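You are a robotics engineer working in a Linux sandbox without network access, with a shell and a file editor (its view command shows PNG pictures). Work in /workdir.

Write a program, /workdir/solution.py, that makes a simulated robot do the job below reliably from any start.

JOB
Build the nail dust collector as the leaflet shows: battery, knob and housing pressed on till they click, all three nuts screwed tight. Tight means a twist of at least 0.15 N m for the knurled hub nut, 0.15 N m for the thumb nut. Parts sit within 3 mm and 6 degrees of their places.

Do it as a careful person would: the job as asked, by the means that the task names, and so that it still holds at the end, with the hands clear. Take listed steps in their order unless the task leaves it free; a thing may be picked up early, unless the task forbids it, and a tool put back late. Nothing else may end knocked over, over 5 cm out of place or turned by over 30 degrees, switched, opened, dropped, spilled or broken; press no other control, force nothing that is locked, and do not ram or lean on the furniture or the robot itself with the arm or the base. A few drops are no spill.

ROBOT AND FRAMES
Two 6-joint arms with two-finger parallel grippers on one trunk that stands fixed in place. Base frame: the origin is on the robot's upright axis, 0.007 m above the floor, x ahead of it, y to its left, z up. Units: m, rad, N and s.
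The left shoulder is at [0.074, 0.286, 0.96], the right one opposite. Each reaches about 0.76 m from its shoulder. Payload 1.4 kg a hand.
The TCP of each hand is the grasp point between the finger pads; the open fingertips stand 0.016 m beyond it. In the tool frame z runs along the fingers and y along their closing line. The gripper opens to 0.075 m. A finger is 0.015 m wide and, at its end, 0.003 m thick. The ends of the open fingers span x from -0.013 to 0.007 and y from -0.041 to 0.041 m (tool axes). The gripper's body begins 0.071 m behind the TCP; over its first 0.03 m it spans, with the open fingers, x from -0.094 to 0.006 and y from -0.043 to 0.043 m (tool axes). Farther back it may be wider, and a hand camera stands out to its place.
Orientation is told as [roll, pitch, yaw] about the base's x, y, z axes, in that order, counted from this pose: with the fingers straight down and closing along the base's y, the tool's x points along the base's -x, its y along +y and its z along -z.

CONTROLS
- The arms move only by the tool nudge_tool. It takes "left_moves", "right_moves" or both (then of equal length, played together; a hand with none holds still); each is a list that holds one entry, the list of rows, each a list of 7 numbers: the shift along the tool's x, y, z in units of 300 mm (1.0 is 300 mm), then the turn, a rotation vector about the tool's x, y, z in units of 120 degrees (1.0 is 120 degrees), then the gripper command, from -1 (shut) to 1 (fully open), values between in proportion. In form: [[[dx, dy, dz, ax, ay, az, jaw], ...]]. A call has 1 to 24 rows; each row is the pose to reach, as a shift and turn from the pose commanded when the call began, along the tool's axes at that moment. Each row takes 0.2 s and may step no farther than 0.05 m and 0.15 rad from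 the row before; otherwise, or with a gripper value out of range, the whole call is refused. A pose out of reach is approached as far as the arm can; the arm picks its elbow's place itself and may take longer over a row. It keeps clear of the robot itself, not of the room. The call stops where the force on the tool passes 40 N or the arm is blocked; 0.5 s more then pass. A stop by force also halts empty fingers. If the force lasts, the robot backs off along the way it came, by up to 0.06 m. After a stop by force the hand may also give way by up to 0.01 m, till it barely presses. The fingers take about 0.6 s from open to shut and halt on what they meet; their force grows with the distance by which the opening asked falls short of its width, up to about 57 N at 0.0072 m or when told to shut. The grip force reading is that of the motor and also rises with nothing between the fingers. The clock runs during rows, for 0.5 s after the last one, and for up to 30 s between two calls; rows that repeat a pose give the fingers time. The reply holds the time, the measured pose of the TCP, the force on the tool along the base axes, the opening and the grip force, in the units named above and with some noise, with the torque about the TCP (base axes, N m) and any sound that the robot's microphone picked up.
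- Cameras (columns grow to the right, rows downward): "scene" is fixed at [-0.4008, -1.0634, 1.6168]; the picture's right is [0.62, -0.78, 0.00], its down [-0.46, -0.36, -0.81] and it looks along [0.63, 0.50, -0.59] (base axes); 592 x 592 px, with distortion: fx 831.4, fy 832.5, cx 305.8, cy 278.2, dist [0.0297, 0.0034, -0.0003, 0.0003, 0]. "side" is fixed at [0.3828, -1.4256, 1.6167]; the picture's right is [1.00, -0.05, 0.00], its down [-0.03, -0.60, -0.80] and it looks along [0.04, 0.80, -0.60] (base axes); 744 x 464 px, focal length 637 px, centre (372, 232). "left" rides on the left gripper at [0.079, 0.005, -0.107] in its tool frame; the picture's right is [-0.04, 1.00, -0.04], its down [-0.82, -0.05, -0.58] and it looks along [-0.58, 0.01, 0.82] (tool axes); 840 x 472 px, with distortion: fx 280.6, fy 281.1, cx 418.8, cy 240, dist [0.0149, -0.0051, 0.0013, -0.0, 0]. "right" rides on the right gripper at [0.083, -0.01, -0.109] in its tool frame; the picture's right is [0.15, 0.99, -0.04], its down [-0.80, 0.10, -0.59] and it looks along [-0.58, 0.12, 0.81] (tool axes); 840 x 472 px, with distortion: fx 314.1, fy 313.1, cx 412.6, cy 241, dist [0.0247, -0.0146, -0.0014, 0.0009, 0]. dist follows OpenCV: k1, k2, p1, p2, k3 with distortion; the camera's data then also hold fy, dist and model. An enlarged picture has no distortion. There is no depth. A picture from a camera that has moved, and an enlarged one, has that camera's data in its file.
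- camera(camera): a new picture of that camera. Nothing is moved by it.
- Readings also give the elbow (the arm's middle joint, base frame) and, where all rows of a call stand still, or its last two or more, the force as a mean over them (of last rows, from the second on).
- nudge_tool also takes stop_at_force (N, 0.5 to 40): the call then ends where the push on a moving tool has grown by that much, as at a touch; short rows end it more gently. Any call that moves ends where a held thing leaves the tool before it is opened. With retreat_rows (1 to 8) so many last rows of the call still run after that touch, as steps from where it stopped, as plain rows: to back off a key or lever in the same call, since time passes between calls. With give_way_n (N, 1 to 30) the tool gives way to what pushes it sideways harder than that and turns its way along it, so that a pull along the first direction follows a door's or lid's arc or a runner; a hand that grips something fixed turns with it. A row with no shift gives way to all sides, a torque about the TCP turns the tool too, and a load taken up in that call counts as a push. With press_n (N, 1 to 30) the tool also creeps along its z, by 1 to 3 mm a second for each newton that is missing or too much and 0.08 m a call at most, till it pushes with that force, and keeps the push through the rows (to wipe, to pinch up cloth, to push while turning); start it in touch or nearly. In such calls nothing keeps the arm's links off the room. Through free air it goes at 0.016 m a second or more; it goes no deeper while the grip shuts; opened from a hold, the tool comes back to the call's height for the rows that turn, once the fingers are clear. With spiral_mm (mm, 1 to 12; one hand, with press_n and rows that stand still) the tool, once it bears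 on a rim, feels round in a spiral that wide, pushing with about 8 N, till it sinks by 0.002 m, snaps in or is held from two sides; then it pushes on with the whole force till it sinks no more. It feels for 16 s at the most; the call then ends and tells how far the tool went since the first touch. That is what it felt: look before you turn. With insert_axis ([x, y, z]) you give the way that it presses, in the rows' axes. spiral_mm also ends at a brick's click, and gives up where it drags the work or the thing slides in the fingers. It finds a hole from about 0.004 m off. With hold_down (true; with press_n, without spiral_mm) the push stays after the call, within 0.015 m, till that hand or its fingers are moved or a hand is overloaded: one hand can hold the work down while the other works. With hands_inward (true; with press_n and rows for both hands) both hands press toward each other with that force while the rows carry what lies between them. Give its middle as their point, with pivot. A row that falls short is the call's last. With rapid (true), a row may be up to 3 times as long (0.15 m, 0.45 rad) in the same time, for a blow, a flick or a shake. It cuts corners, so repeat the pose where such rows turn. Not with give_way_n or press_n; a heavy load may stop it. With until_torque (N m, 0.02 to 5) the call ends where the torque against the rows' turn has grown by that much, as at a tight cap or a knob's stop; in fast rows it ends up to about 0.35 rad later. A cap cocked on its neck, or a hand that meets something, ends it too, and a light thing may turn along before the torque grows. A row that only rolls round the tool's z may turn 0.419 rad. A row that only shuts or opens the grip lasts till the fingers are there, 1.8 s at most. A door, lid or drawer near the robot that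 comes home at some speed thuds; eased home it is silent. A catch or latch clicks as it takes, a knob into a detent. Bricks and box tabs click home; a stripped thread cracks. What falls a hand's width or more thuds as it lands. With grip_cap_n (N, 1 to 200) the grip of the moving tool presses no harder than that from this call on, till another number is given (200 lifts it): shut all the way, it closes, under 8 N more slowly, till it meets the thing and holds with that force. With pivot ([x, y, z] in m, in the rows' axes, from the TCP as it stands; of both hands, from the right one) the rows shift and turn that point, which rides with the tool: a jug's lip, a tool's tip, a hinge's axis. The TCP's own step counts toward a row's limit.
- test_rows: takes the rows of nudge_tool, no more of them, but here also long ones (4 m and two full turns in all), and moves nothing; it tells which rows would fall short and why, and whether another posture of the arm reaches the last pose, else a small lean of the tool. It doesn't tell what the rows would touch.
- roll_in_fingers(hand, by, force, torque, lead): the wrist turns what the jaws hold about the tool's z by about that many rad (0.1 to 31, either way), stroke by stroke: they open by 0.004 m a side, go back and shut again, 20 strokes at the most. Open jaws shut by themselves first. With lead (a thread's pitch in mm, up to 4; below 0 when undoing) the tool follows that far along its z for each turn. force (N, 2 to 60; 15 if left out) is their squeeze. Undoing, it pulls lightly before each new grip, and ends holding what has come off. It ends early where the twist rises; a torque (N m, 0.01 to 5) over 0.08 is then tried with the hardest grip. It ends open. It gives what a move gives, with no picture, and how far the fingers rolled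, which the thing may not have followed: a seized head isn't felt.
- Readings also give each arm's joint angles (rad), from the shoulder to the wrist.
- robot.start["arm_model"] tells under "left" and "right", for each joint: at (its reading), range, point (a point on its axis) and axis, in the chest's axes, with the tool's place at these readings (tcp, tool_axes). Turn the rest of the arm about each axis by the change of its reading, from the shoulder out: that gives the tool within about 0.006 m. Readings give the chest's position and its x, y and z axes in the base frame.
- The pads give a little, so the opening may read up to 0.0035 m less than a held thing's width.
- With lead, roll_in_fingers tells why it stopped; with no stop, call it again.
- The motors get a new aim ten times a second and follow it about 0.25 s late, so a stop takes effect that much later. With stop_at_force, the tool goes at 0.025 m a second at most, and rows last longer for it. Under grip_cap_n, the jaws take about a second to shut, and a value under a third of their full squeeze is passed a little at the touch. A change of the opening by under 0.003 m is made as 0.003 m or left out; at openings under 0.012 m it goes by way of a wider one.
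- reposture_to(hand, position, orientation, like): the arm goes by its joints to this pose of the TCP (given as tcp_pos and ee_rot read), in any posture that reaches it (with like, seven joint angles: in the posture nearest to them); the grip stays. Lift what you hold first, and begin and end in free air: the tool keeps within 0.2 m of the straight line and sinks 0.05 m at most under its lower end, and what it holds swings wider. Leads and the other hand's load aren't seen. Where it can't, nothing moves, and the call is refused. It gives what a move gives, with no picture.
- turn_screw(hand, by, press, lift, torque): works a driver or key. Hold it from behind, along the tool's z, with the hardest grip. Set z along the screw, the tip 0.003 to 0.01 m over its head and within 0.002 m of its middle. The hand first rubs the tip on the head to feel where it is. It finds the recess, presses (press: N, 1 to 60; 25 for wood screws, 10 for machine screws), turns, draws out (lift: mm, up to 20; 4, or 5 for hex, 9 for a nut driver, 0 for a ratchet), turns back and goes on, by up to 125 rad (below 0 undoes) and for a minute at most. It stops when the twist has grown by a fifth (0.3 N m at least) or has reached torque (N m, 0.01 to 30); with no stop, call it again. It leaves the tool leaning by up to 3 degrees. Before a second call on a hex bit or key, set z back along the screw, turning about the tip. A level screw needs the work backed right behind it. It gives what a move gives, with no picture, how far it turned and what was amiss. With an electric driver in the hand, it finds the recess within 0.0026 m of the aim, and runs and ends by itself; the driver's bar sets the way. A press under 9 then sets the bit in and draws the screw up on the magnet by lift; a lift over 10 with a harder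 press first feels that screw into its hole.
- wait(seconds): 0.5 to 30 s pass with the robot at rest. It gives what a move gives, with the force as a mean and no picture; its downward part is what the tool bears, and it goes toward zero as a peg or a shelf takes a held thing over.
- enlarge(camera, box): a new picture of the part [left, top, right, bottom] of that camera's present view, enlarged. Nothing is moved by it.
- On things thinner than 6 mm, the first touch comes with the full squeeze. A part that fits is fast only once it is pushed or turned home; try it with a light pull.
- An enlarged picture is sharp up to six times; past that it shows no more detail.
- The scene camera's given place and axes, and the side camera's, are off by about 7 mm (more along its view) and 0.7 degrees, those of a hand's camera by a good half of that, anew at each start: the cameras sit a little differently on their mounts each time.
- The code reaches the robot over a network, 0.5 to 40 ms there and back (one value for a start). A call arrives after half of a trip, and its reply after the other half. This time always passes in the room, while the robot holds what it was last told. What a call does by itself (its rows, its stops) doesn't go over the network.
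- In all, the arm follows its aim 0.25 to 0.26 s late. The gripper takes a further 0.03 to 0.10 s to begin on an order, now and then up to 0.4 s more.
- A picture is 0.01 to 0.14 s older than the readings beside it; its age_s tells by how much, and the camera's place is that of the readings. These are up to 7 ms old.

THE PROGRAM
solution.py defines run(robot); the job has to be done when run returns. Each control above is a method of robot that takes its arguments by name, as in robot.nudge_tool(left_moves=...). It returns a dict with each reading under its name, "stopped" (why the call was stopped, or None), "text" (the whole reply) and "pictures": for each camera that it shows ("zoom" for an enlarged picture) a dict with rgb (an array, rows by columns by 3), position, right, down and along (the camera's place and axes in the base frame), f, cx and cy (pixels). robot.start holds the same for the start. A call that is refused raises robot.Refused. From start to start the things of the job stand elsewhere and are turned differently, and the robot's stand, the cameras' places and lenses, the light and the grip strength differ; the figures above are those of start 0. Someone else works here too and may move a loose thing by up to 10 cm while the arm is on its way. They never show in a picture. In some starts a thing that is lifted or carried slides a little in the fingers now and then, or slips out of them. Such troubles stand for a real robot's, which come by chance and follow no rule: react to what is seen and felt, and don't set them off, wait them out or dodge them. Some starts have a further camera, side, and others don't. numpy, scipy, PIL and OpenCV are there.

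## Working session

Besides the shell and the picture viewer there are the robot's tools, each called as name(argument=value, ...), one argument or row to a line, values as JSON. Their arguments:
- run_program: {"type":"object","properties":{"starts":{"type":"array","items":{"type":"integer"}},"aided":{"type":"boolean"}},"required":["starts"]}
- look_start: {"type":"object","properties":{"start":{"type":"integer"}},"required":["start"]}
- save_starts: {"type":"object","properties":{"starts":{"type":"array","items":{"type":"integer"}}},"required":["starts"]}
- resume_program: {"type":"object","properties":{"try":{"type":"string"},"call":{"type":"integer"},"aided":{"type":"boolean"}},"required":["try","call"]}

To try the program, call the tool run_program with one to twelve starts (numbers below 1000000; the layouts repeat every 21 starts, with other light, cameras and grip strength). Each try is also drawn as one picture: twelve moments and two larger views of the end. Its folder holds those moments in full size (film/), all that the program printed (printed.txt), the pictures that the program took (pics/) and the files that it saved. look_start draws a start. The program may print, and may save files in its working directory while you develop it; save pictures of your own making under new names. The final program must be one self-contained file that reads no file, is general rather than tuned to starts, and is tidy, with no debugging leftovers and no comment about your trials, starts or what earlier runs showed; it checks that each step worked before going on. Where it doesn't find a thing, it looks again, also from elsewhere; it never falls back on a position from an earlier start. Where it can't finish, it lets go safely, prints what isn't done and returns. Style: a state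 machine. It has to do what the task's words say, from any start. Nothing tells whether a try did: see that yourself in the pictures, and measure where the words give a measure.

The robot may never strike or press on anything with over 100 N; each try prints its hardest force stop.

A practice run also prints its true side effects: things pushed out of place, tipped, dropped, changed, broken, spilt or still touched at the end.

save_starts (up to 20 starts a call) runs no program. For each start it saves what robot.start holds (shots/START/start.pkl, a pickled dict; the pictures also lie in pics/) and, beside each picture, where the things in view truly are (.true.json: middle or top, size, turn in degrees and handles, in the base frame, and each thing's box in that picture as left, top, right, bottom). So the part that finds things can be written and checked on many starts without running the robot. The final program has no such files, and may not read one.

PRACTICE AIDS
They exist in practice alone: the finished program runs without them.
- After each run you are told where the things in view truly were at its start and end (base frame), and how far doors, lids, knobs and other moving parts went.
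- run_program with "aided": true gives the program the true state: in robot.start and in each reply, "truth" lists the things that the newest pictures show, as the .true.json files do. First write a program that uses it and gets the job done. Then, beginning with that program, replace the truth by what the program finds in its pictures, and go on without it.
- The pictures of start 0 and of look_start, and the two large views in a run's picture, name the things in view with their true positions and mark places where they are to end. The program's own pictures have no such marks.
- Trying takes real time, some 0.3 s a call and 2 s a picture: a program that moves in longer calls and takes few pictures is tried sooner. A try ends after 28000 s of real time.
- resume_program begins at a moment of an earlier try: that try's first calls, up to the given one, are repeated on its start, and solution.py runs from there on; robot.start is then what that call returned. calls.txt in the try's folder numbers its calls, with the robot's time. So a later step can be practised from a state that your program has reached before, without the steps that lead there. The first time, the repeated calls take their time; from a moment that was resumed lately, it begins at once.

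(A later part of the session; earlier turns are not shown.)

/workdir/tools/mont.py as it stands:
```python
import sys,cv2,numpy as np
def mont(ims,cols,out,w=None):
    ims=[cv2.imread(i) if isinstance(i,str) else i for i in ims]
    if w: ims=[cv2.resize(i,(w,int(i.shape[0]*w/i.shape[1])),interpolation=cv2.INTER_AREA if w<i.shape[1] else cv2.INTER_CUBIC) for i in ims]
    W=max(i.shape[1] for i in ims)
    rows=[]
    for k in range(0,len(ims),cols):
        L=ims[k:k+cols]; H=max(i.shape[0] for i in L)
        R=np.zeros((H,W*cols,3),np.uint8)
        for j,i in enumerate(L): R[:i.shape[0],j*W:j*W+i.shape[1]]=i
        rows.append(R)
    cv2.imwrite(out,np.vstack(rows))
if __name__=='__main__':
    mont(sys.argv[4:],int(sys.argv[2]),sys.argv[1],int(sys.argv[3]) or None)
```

View /tmp/m.png

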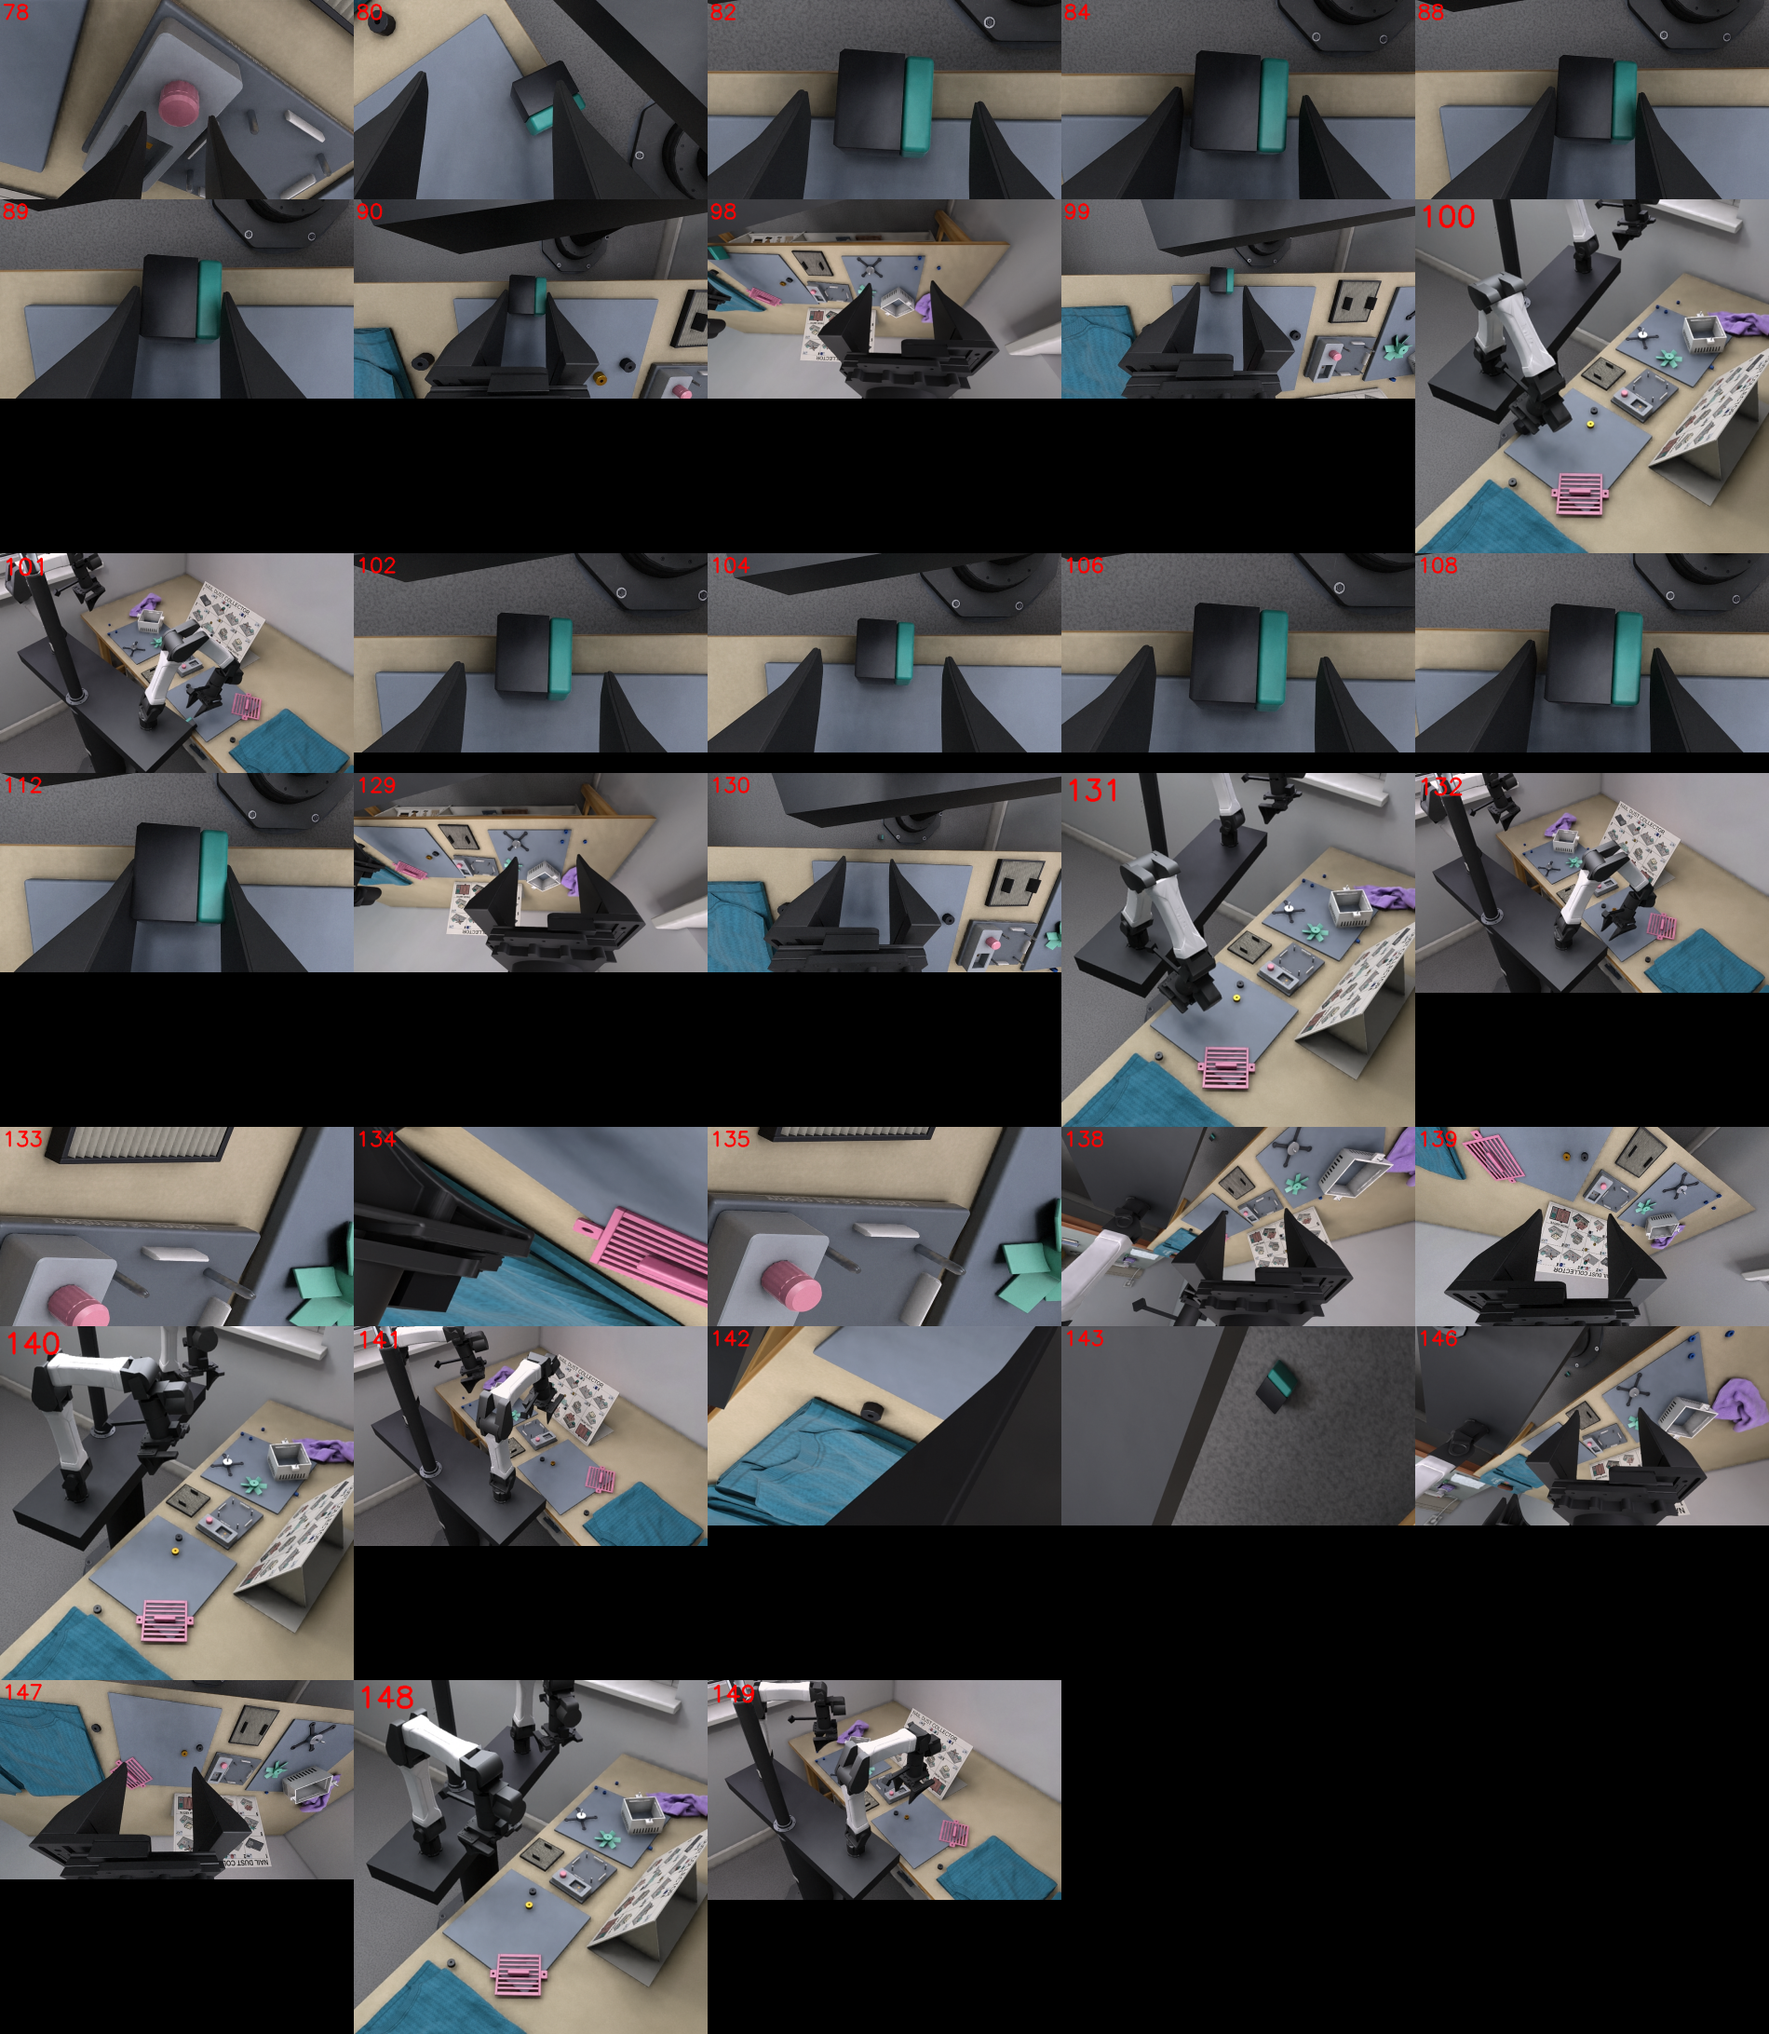

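```bash
cd /workdir && ./lg 040_339 76 135 | cut -c1-140; sed -n 108,130p runs/039_start339/calls.txt | tr '\n' ';'; cat tools/replay.py
```

```text
76 p53  mv r 3 F [0.4 -0.2 6.9] w 19.4 52.8 z 0.7908 
77 p54  sight r chassis ok 0.77 sh 0.59 su 1 [0.3 -0.4 0.4 0.2 1.1 0.8] err [-1.8 7.8 -2.9] tilt 0/0 
77 p54  held knob ok 0.88/0.90 err [-0.3 6.8 -3.7] tilt 0/1 
77 p54  fit [0.3 0.2 -0. -0.4 -0.8 -0.] lag [0. 0.1 -2.8] F [0.4 -0.2 6.9] 
78 p54  mv r 3 F [0.4 -0.3 9.8] w 19.4 52.8 z 0.7903 
79 p55  sight r chassis ok 0.77 sh 0.59 su 1 [0.3 -0.1 0.2 -0.1 0.7 0.2] err [-1.9 7.8 -2.9] tilt 0/0 
79 p55  held knob ok 0.89/0.90 err [-0.3 6.7 -4.] tilt 0/1 
79 p55  fit [0.3 0.2 -0.3 -0.5 -1.1 -0.] lag [0.2 0.2 -4.9] F [0.4 -0.3 9.8] 
80 p55  mv r 3 F [0.8 0.6 12.2] w 19.4 53.3 z 0.7889 
80 p55  CALL nudge_tool | None {'heard': 'snap'} 
81 p56  sight r chassis ok 0.78 sh 0.59 su 2 [0.4 -0.1 0.3 -0.1 1.3 0.2] err [-1.8 7.7 -3.] tilt 0/0 
81 p56  held knob ok 0.88/0.90 err [-0. 6.7 -4.1] tilt 0/1 
81 p56  fit [0.6 0.1 -1.3 0.1 -3. -0.] lag [0.2 0.4 -6.1] F [0.8 0.6 12.2] 
82 p56  mv r 3 F [1.1 0.7 6.3] w 19.4 53.0 z 0.79 
82 p56  STATE release knob 
83 p56  mv r 2 F [1.3 -0.7 4.1] w 19.4 53.2 z 0.7902 
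84 p56  mv r 3 F [-0.9 0.5 0.3] w 29.3 0.0 z 0.7896 
85 p56  mv r 4 F [-0.8 0.4 -0.7] w 29.3 0.0 z 0.8136 
86 p56  mv r 1 F [0.3 0.9 -0.7] w 29.3 0.1 z 0.8135 
87 p57  sight r chassis ok 0.77 sh 0.64 su 2 [-1. 0.9 -0.7 -2.2 -3.2 -0.1] err [-1.9 7.8 -3.1] tilt 0/0 
87 p57  sight r knob ok 0.81 sh 0.88 su 1 [0.3 -0.1 0. -1.1 4.1 0.4] err [-1. 6.4 -2.9] tilt 1/0 
87 p57  fit [-0.2 -0.1 -0.1 -0.4 4.2 0.] lag [0.7 -0. 1.3] F [0.3 0.9 -0.7] 
87 p57  STATE check knob 
87 p57  STATE choose battery scale 0.944 cpu 29 real 141 
87 p57  STATE approach battery battery right cost 19.9 [280. -405.] r 0.19 tilt 42 w 43 
88 p57  mv r 11 F [1.6 0.5 -0.8] w 59.4 0.0 z 0.8824 
89 p58  exam right battery ok 0.82 sh 0.80 [224.9 -387.7 775.9] err [-0.7 3.4 0.] tilt 86/89 
90 p58  mv r 11 F [0.1 -0.1 0.8] w 56.3 0.1 z 0.8256 
91 p59  sight r battery ok 0.80 sh 0.99 su 8 [0.9 0.5 -2. 17.6 27.5 12.4] err [-1.1 4.1 1.8] tilt 88/89 
92 p59  mv r 9 F [0.5 -0.6 0.3] w 56.3 0.1 z 0.8272 
93 p60  sight r battery ok 0.73 sh 0.99 su 0 [0.7 0.4 -0.1 -1.2 3.6 0.8] err [-1.3 4.4 2.] tilt 88/89 
93 p60  STATE grasp battery 
94 p60  mv r 7 F [-0.1 -0.1 1.6] w 56.3 0.2 z 0.7809 
95 p61  sight r battery ok 0.76 sh 0.99 su 1 [-0.5 -0.9 -0. 2.7 0.4 3.4] err [-1.2 4. 1.5] tilt 88/89 
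96 p61  mv r 3 F [0.7 0.2 0.5] w 56.3 0.0 z 0.7776 
97 p61  mv r 1 F [-1.2 1.1 0.3] w 41.1 52.1 z 0.7773 
98 p61  mv r 3 F [0.5 0.5 -1.8] w 41.1 52.9 z 0.8047 
99 p62  sight r battery ok 0.69 sh 0.99 su 1 [0.1 -0. -0.2 11. 27. 3.8] err [-2. 3.3 1.7] tilt 88/89 
99 p62  STATE carry battery battery right cost 21.6 [449.7 -350.3] r 0.17 tilt 25 w 41 
100 p62  mv r 16 F [-1.4 -0.6 -0.2] w 41.1 52.7 z 0.7962 
100 p62  STATE set_down battery 
101 p63  held battery ok 0.72/0.69 err [-0.6 3.8 -0.4] tilt 90/91 
102 p63  mv r 4 F [-2.0 -0.9 -0.1] w 41.1 53.0 z 0.7803 
103 p63  mv r 1 F [-2.2 -0.6 3.1] w 41.1 52.6 z 0.7793 
104 p63  mv r 1 F [-2.2 0.2 6.5] w 41.1 53.0 z 0.7791 
105 p63  mv r 2 F [-2.1 -1.2 1.8] w 41.1 52.4 z 0.7797 
106 p63  mv r 3 F [-2.2 -0.7 0.2] w 51.0 0.1 z 0.7799 
107 p63  mv r 5 F [-0.5 -0.3 -1.1] w 51.0 0.0 z 0.8114 
108 p63  mv r 1 F [0.5 -0.5 -0.9] w 51.0 0.1 z 0.8114 
109 p64  exam right battery ok 0.87 sh 0.99 [430.9 -344.6 766.3] err [-0. 5.2 -2.5] tilt 89/90 
109 p64  STATE choose battery scale 0.945 cpu 35 real 186 
109 p64  STATE approach battery battery right cost 8.5 [430. -345.] r 0.37 tilt 47 w 43 
110 p64  mv r 18 F [1.0 0.9 0.3] w 59.0 0.1 z 0.8578 
111 p64  mv r 4 F [0.3 -0.1 0.2] w 59.0 0.1 z 0.8569 
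112 p65  exam right battery ok 0.90 sh 0.73 [432.1 -343.7 762.1] err [-2.3 4.6 -3.8] tilt 89/90 
113 p65  mv r 4 F [0.8 0.8 -0.1] w 59.0 0.0 z 0.8137 
114 p66  sight r battery ok 0.72 sh 0.96 su 1 [-0.9 1.3 0.3 -2.5 -11. -1.4] err [-1.8 5.6 -4.] tilt 90/90 
114 p66  STATE grasp battery 
115 p66  mv r 6 F [-1.1 0.5 1.5] w 59.0 0.0 z 0.7735 
116 p67  sight r battery ok 0.79 sh 0.91 su 1 [-0.3 1. -0.2 -4.4 2.2 -2.4] err [-1.4 6. -3.7] tilt 90/90 
117 p67  mv r 3 F [-0.5 -0.6 1.8] w 59.0 0.1 z 0.7702 
118 p67  mv r 1 F [-2.4 0.4 5.7] w 43.0 52.8 z 0.7705 
119 p67  mv r 3 F [-0.4 -0.5 -3.2] w 43.0 53.6 z 0.7987 
120 p68  sight r battery ok 0.91 sh 0.84 su 0 [0.4 -0.1 0.3 2.1 3.5 -1.7] err [-1. 6.3 -3.2] tilt 89/89 
120 p68  STATE carry battery battery right cost 5.7 [430. -345.] r 0.37 tilt 48 w 43 
121 p68  mv r 18 F [-0.3 0.1 -1.1] w 43.0 53.1 z 0.8444 
122 p68  mv r 4 F [-0.2 -0.1 0.0] w 43.0 53.2 z 0.7991 
122 p68  STATE set_down battery 
123 p69  sight r battery NO 0.63 sh 0.83 su 0 [0. 0. 0. 0. 0. 0.] err [0.4 4.8 -2.4] tilt 2/2 
123 p69  held battery ok 0.61/0.91 err [0.4 4.8 -2.4] tilt 2/2 
124 p69  mv r 4 F [0.1 0.2 0.6] w 43.0 53.1 z 0.7852 
125 p69  mv r 1 F [-1.9 -1.2 -0.7] w 43.0 52.7 z 0.7827 
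126 p69  mv r 1 F [-3.5 -1.1 1.9] w 43.0 52.8 z 0.7816 
127 p69  mv r 1 F [-1.8 0.6 4.2] w 43.0 52.4 z 0.7814 
128 p69  mv r 1 F [3.1 4.2 6.3] w 43.0 53.0 z 0.7813 
129 p69  mv r 2 F [-0.7 -0.1 0.2] w 43.0 52.9 z 0.7819 
130 p69  mv r 3 F [-1.8 -0.6 0.6] w 53.0 0.1 z 0.7819 
131 p69  mv r 6 F [0.2 0.3 -0.3] w 53.0 0.1 z 0.8215 
132 p69  mv r 1 F [0.7 0.8 -0.6] w 53.0 0.0 z 0.8214 
133 p70  sight r battery ok 0.80 sh 0.91 su 0 [0.1 0.4 0. -10.1 -29.4 -5.] err [0.2 4.4 -1.2] tilt 1/0 
133 p70  STATE choose battery scale 0.945 cpu 39 real 229 
133 p70  STATE approach battery battery right cost 0.5 seat r 0.37 tilt 7 w 32 
134 p70  mv r 17 F [1.2 -0.4 0.4] w 48.0 0.0 z 0.8678 
135 p71  exam right battery ok 0.91 sh 0.96 [429.5 -346.3 766.6] err [2.9 5.4 -2.6] tilt 0/0 
108 108.4 s enlarge;109 109.6 s nudge_tool;110 111.0 s nudge_tool;111 112.2 s nudge_tool;112 112.2 s enlarge;113 114.2 s wait;114 115.1 s nudge_tool;115 115.8 s nudge_tool;116 116.5 s nudge_tool;117 117.2 s nudge_tool;118 117.9 s nudge_tool;119 118.6 s nudge_tool;120 119.3 s nudge_tool;121 120.1 s nudge_tool;122 120.8 s nudge_tool;123 121.5 s nudge_tool;124 122.2 s nudge_tool;125 123.0 s nudge_tool;126 123.7 s nudge_tool;127 125.0 s nudge_tool;128 127.3 s nudge_tool;129 127.3 s enlarge;130 127.3 s enlarge;"""replay.py solution_file run_dir last_call: dumps every sight's inputs to /tmp/sights/run.pkl"""
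import sys,os,pickle,cv2,importlib.util; sys.path.insert(0,'/workdir/tools'); import rlog
def run(sol,d,last,hook=None):
    spec=importlib.util.spec_from_file_location('sol',sol); S=importlib.util.module_from_spec(spec); spec.loader.exec_module(S)
    L=rlog.load(d)
    def full(r):
        r=dict(r); r['pictures']={k:dict(p,rgb=cv2.imread(p['file'])[...,::-1]) for k,p in r['pictures'].items()}
        for p in r['pictures'].values(): p.pop('read')
        return r
    class R:
        start=full(L[0][2]); Refused=RuntimeError; i=0
        def __getattr__(s,name):
            def f(**kw):
                R.i+=1
                if R.i>min(last,len(L)-1) or L[R.i][0]!=name: print('stop at',R.i); raise S.Quit
                return full(L[R.i][2])
            return f
    os.makedirs('/tmp/rp/'+d,exist_ok=True); os.chdir('/tmp/rp/'+d)
    if hook: hook(S)
    S.run(R()); return S
if __name__=='__main__':
    out=[]
    def hook(S):
        @S.wrapm(S.World,'sight')
        def _(f,self,camera,view,thing,*a):
            e,_,c=self.expect(camera,thing); names={id(t.shape):t.name for t in self.things}; back=S.inv(camera.T)
            others=[(names[id(s)],sc,back@T) for s,sc,T in self.bodies([thing]) if id(s) in names]+[((round(a.width*1e3),a.camera is not camera),1.,back@a.T) for a in self.arms]
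            ok=f(self,camera,view,thing,*a)
            if thing.fit: out.append(dict(p=S.REC.pics,name=thing.name,scale=thing.scale,e=e,c=c,others=others,held=thing.parent is camera.parent,ok=ok,score=thing.fit.score,truth=S.truth_of(thing),cam=camera.T))
            return ok
    run(os.path.abspath(sys.argv[1]),sys.argv[2],int(sys.argv[3]),hook); os.makedirs('/tmp/sights',exist_ok=True); pickle.dump(out,open(f'/tmp/sights/{sys.argv[2]}.pkl','wb'))
```

```bash
cd /workdir && ./lg 040_357 0 2000 'STATE (carry|screw)' | cut -c1-90 | tr '\n' ';'; echo; grep -n wait runs/039_start357/calls.txt | cut -d: -f2 | tr '\n' ';'; echo;  grep -n wait runs/039_start335/calls.txt | cut -d: -f2 | tr '\n' ';'
```

```text
51 p39  STATE carry knob motor right cost 7.2 [430. -555.] r 0.43 tilt 10 w 32 ;72 p45  STATE carry knob battery right cost 9.5 [502.4 -72.4] r 0.33 tilt 35 w 44 ;96 p51  STATE carry knob hub nut right cost 4.1 [430. -450.] r 0.39 tilt 6 w 19 ;119 p58  STATE carry knob chassis right cost 0.0 [490. -300.] r 0.52 tilt 6 w 52 ;142 p64  STATE carry knob knob right cost 1.1 seat r 0.52 tilt 14 w 20 ;175 p78  STATE carry battery battery right cost 0.2 seat r 0.50 tilt 7 w 32 ;215 p95  STATE carry damper damper right cost 0.9 seat r 0.46 tilt 6 w 12 ;253 p111  STATE carry damper damper right cost 4.7 [505. -60.] r 0.60 tilt 34 w 12 ;293 p117  STATE carry damper damper right cost 1.6 seat r 0.51 tilt 14 w 12 ;327 p129  STATE carry damper damper left cost 5.0 [490. -60.] r 0.52 tilt 21 w 12 ;347 p135  STATE carry damper damper right cost 0.9 seat r 0.50 tilt 7 w 12 ;377 p148  STATE carry damper impeller right cost 9.3 [505. -90.] r 0.60 tilt 35 w 29 ;398 p154  STATE carry damper housing right cost 2.1 [729.4 -74.2] r 0.69 tilt 63 w 23 ;412 p156  STATE carry damper housing right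 cost 9.9 [580. 45.] r 0.62 tilt 53 w 23 ;438 p163  STATE carry damper damper right cost 7.8 [475. -450.] r 0.66 tilt 43 w 12 ;457 p169  STATE carry damper damper right cost 0.7 seat r 0.44 tilt 7 w 12 ;487 p182  STATE carry motor motor right cost 0.0 seat r 0.45 tilt 7 w 32 ;513 p193  STATE carry impeller impeller right cost 0.8 seat r 0.49 tilt 7 w 28 ;569 p219  STATE carry hub nut hub nut right cost 0.6 seat r 0.40 tilt 6 w 20 ;586 p226  STATE screw hub nut ;716 p247  STATE carry housing housing right cost 3.6 seat r 0.62 tilt 28 w 7 ;747 p260  STATE carry grille grille right cost 4.1 seat r 0.59 tilt 28 w 57 ;768 p270  STATE carry filter grille right cost 8.0 [550. -45.] r 0.44 tilt 29 w 57 ;795 p278  STATE carry filter filter right cost 1.8 seat r 0.56 tilt 21 w 2 ;821 p289  STATE carry grille grille right cost 1.6 seat r 0.55 tilt 21 w 11 ;851 p302  STATE carry thumb nut thumb nut right cost 0.9 seat r 0.32 tilt 7 w 20 ;870 p310  STATE screw thumb nut ;985 p326  STATE carry thumb nut thumb nut right cost 1.5 seat r 0.46 tilt 15 w 20 ;1004 p334  STATE screw thumb nut ;1148 p353  STATE screw thumb nut ;1170 p356  STATE screw thumb nut ;
67 72.8 s wait;622 659.0 s wait;786 933.4 s wait;835 981.8 s wait;869 1009.1 s wait;929 1063.5 s wait;963 1092.3 s wait;1018 1143.0 s wait;1056 1174.1 s wait;1116 1228.6 s wait;1150 1257.5 s wait;
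750 888.7 s wait;824 945.1 s wait;882 998.6 s wait;925 1034.0 s wait;988 1093.9 s wait;1029 1128.2 s wait;1093 1188.4 s wait;1134 1222.6 s wait;1198 1282.8 s wait;1238 1316.6 s wait;
```

```bash
cd /workdir && python tools/plain.py 039_357 7 270 490 622
```

```text
63
```

View /tmp/m.png

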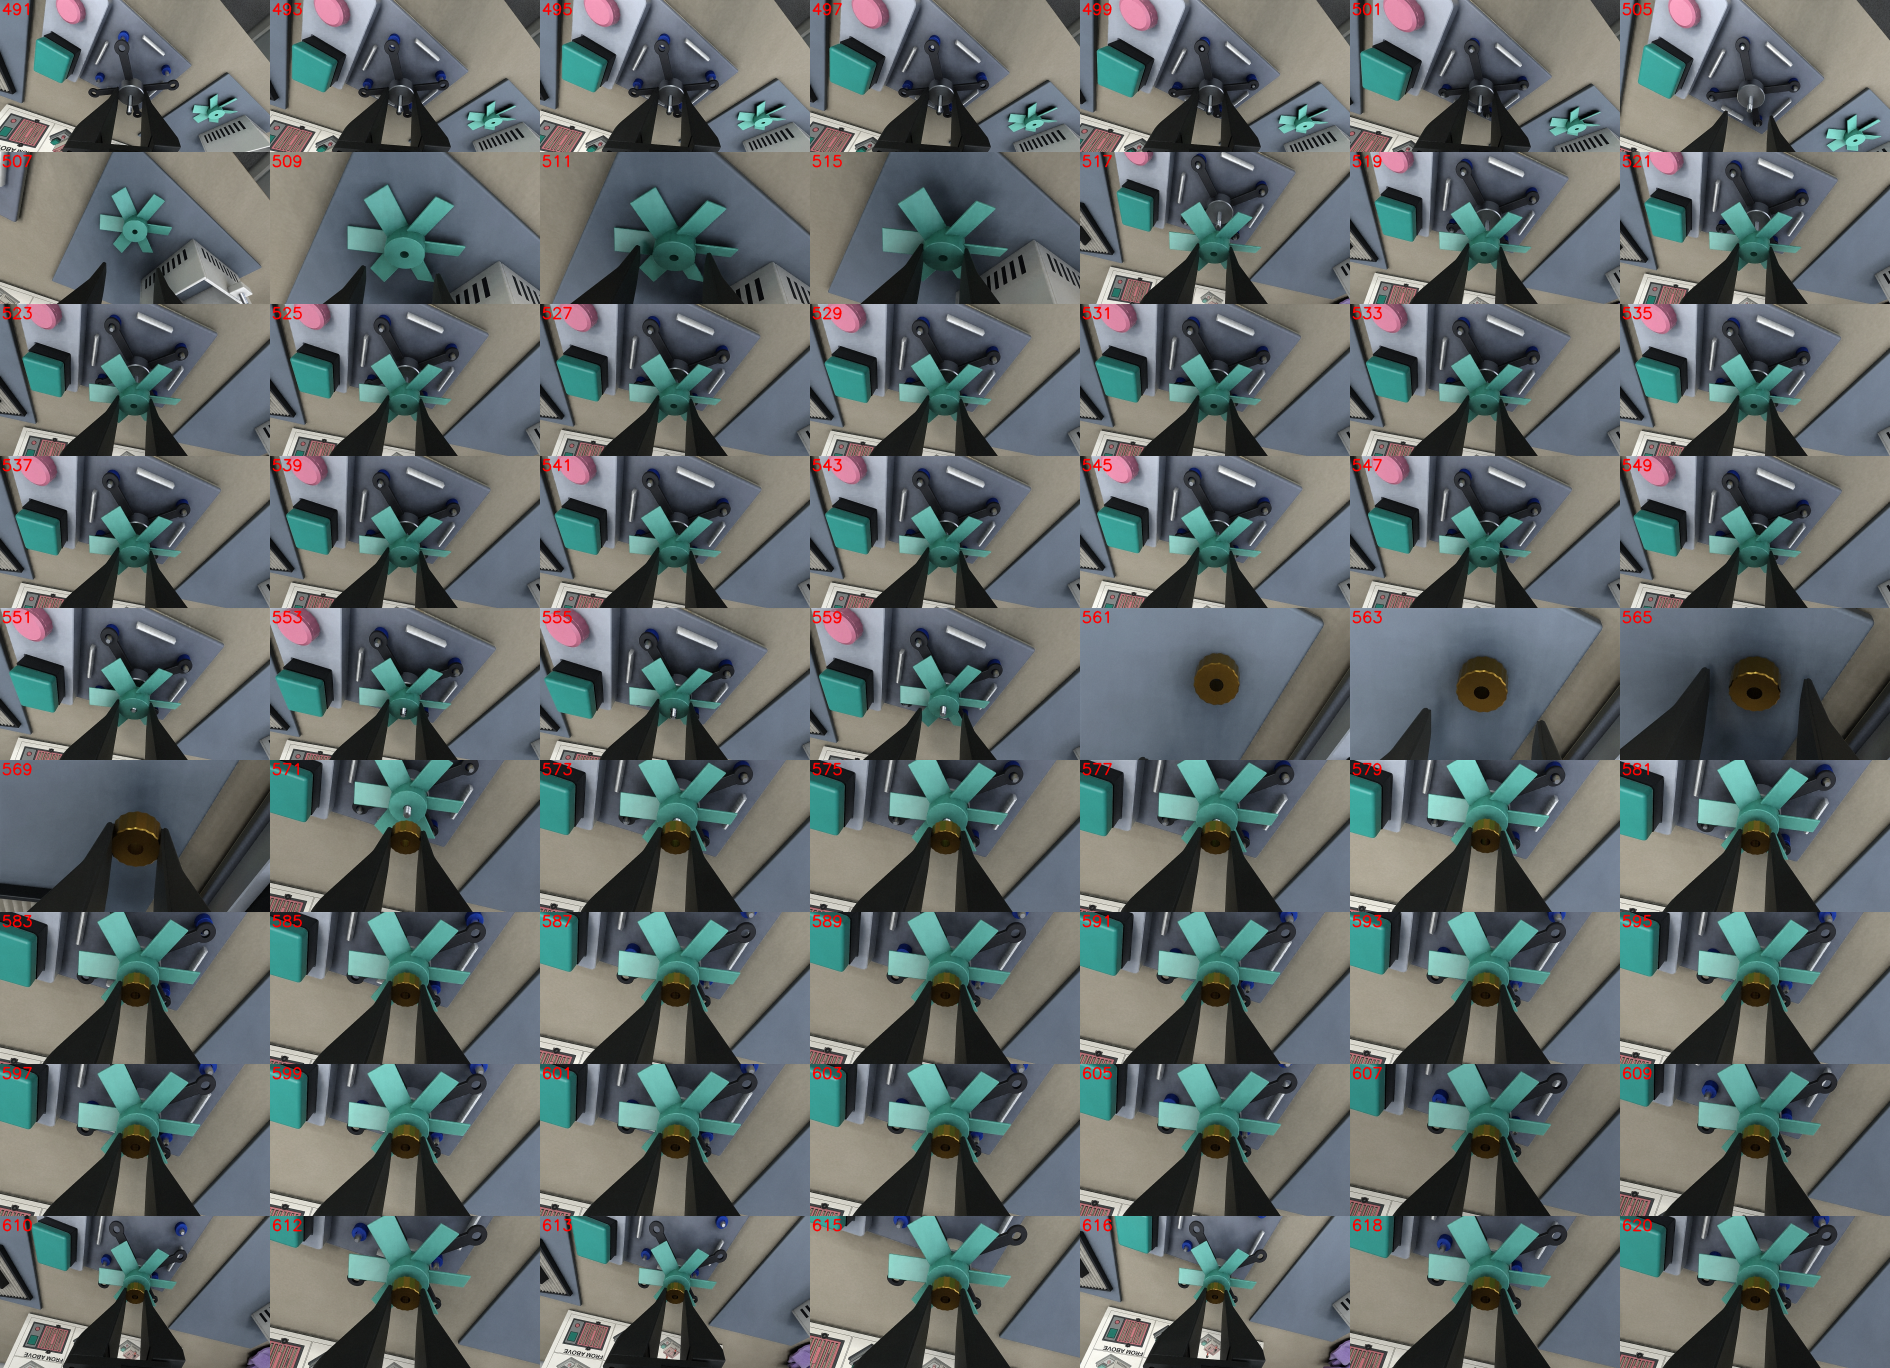

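```bash
cd /workdir && python tools/plain.py 039_357 5 380 list 569 660 | cut -d']' -f1 | tr '\n' ';'; echo; ./lg 040_357 569 590 'fit|mv|STATE' | cut -c1-120; python tools/plain.py 039_335 7 270 686 824
```

```text
569 612.8 [0.3412, -0.4426, 0.8882;571 615.3 [0.3903, -0.274, 0.9371;573 617.1 [0.3903, -0.275, 0.9215;575 618.6 [0.391, -0.2747, 0.9208;577 620.4 [0.392, -0.2748, 0.9185;579 622.2 [0.392, -0.2748, 0.9159;581 623.3 [0.3914, -0.2753, 0.9166;583 624.9 [0.3936, -0.2745, 0.9243;585 626.5 [0.3965, -0.275, 0.927;587 628.0 [0.4011, -0.2755, 0.9276;589 629.7 [0.4008, -0.2752, 0.9281;591 631.3 [0.3982, -0.2741, 0.9309;593 632.9 [0.3995, -0.2744, 0.9313;595 634.7 [0.3998, -0.2743, 0.929;597 636.4 [0.4005, -0.2748, 0.9267;599 638.3 [0.4004, -0.2736, 0.9253;601 640.1 [0.4013, -0.2736, 0.9243;603 641.3 [0.4019, -0.2734, 0.9251;605 642.8 [0.4045, -0.2739, 0.9329;607 644.4 [0.4066, -0.2735, 0.932;609 646.0 [0.4108, -0.2739, 0.9348;610 646.5 [0.4108, -0.2739, 0.9348;612 648.4 [0.4177, -0.2738, 0.9393;613 649.0 [0.4177, -0.2738, 0.9393;615 651.1 [0.4279, -0.2755, 0.9527;616 651.7 [0.4279, -0.2755, 0.9527;618 654.0 [0.4104, -0.2754, 0.9482;620 655.9 [0.3947, -0.2736, 0.9423;626 663.1 [0.3956, -0.2962, 0.9425;628 665.0 [0.3943, -0.2963, 0.9224;630 666.8 [0.3954, -0.2969, 0.9191;632 668.5 [0.3951, -0.2971, 0.917;634 670.4 [0.3966, -0.2977, 0.9158;636 672.2 [0.3955, -0.2973, 0.9142;641 676.9 [0.3969, -0.2961, 0.9348;643 682.1 [0.5166, -0.3555, 0.9329;645 684.3 [0.5242, -0.349, 0.9059;653 702.5 [0.5224, -0.35, 0.9083;655 704.2 [0.5174, -0.3537, 0.9028;
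569 p219  STATE carry hub nut hub nut right cost 0.6 seat r 0.40 tilt 6 w 20 
570 p219  mv r 9 F [-2.2 0.7 0.7] w 19.9 57.2 z 0.838 
570 p219  STATE insert hub nut 
571 p220  fit [0.7 2.6 30.7 -0.6 -5.5 -0.] lag [-1.1 -2.9 -0.1] F [-2.2 0.7 0.7] 
572 p220  mv r 4 F [-0.2 0.4 0.3] w 19.9 57.1 z 0.8217 
573 p221  fit [-0. -0.4 14.7 -0.9 -3. -0.] lag [-1.1 -2. -1.1] F [-0.2 0.4 0.3] 
574 p221  mv r 4 F [-2.2 0.1 -0.1] w 19.9 57.0 z 0.8186 
575 p222  fit [-0.3 -1.1 10.9 -0.9 6. 0.] lag [-0.9 -1.3 -0.6] F [-2.2 0.1 -0.1] 
576 p222  mv r 4 F [0.9 -0.3 1.3] w 19.9 57.2 z 0.8165 
577 p223  fit [0. -0.9 9.2 -0.7 4.6 0.] lag [-0.8 -1.2 -1.8] F [0.9 -0.3 1.3] 
578 p223  mv r 4 F [3.1 0.2 2.7] w 19.6 56.7 z 0.8125 
579 p224  fit [0.1 0. 5.4 1.9 -1.7 -0.] lag [-0.9 -1.5 -0.8] F [3.1 0.2 2.7] 
580 p224  mv r 3 F [4.1 0.2 8.3] w 19.6 57.1 z 0.8119 
581 p225  fit [0.2 0. 5.2 1.2 -2.3 -0.] lag [-0.5 -1. -3.] F [4.1 0.2 8.3] 
581 p225  STATE release hub nut 
582 p225  mv r 2 F [-2.6 -0.5 0.5] w 19.6 57.3 z 0.8124 
583 p225  mv r 3 F [-0.1 0.0 0.4] w 29.7 0.1 z 0.8124 
584 p225  mv r 3 F [2.6 0.4 -0.8] w 29.7 0.0 z 0.8331 
585 p225  mv r 1 F [1.7 0.3 -0.8] w 29.7 0.1 z 0.8333 
586 p226  fit [-0.3 0.1 5.7 6.4 23.5 -0.] lag [-1.2 -1.5 0.1] F [1.7 0.3 -0.8] 
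586 p226  STATE check hub nut 
586 p226  STATE choose hub nut scale 0.968 cpu 70 real 1043 
586 p226  STATE screw hub nut 
587 p226  mv r 18 F [1.9 -0.1 -0.3] w 33.6 0.0 z 0.8308 
588 p226  mv r 2 F [0.2 -0.7 0.6] w 33.6 0.0 z 0.8305 
589 p227  fit [-0.2 0. 5.8 3.8 9.2 -0.] lag [-0.6 0.1 0.2] F [0.2 -0.7 0.6] 
590 p227  mv r 4 F [0.0 -0.3 0.1] w 33.6 0.1 z 0.8108 
66
```

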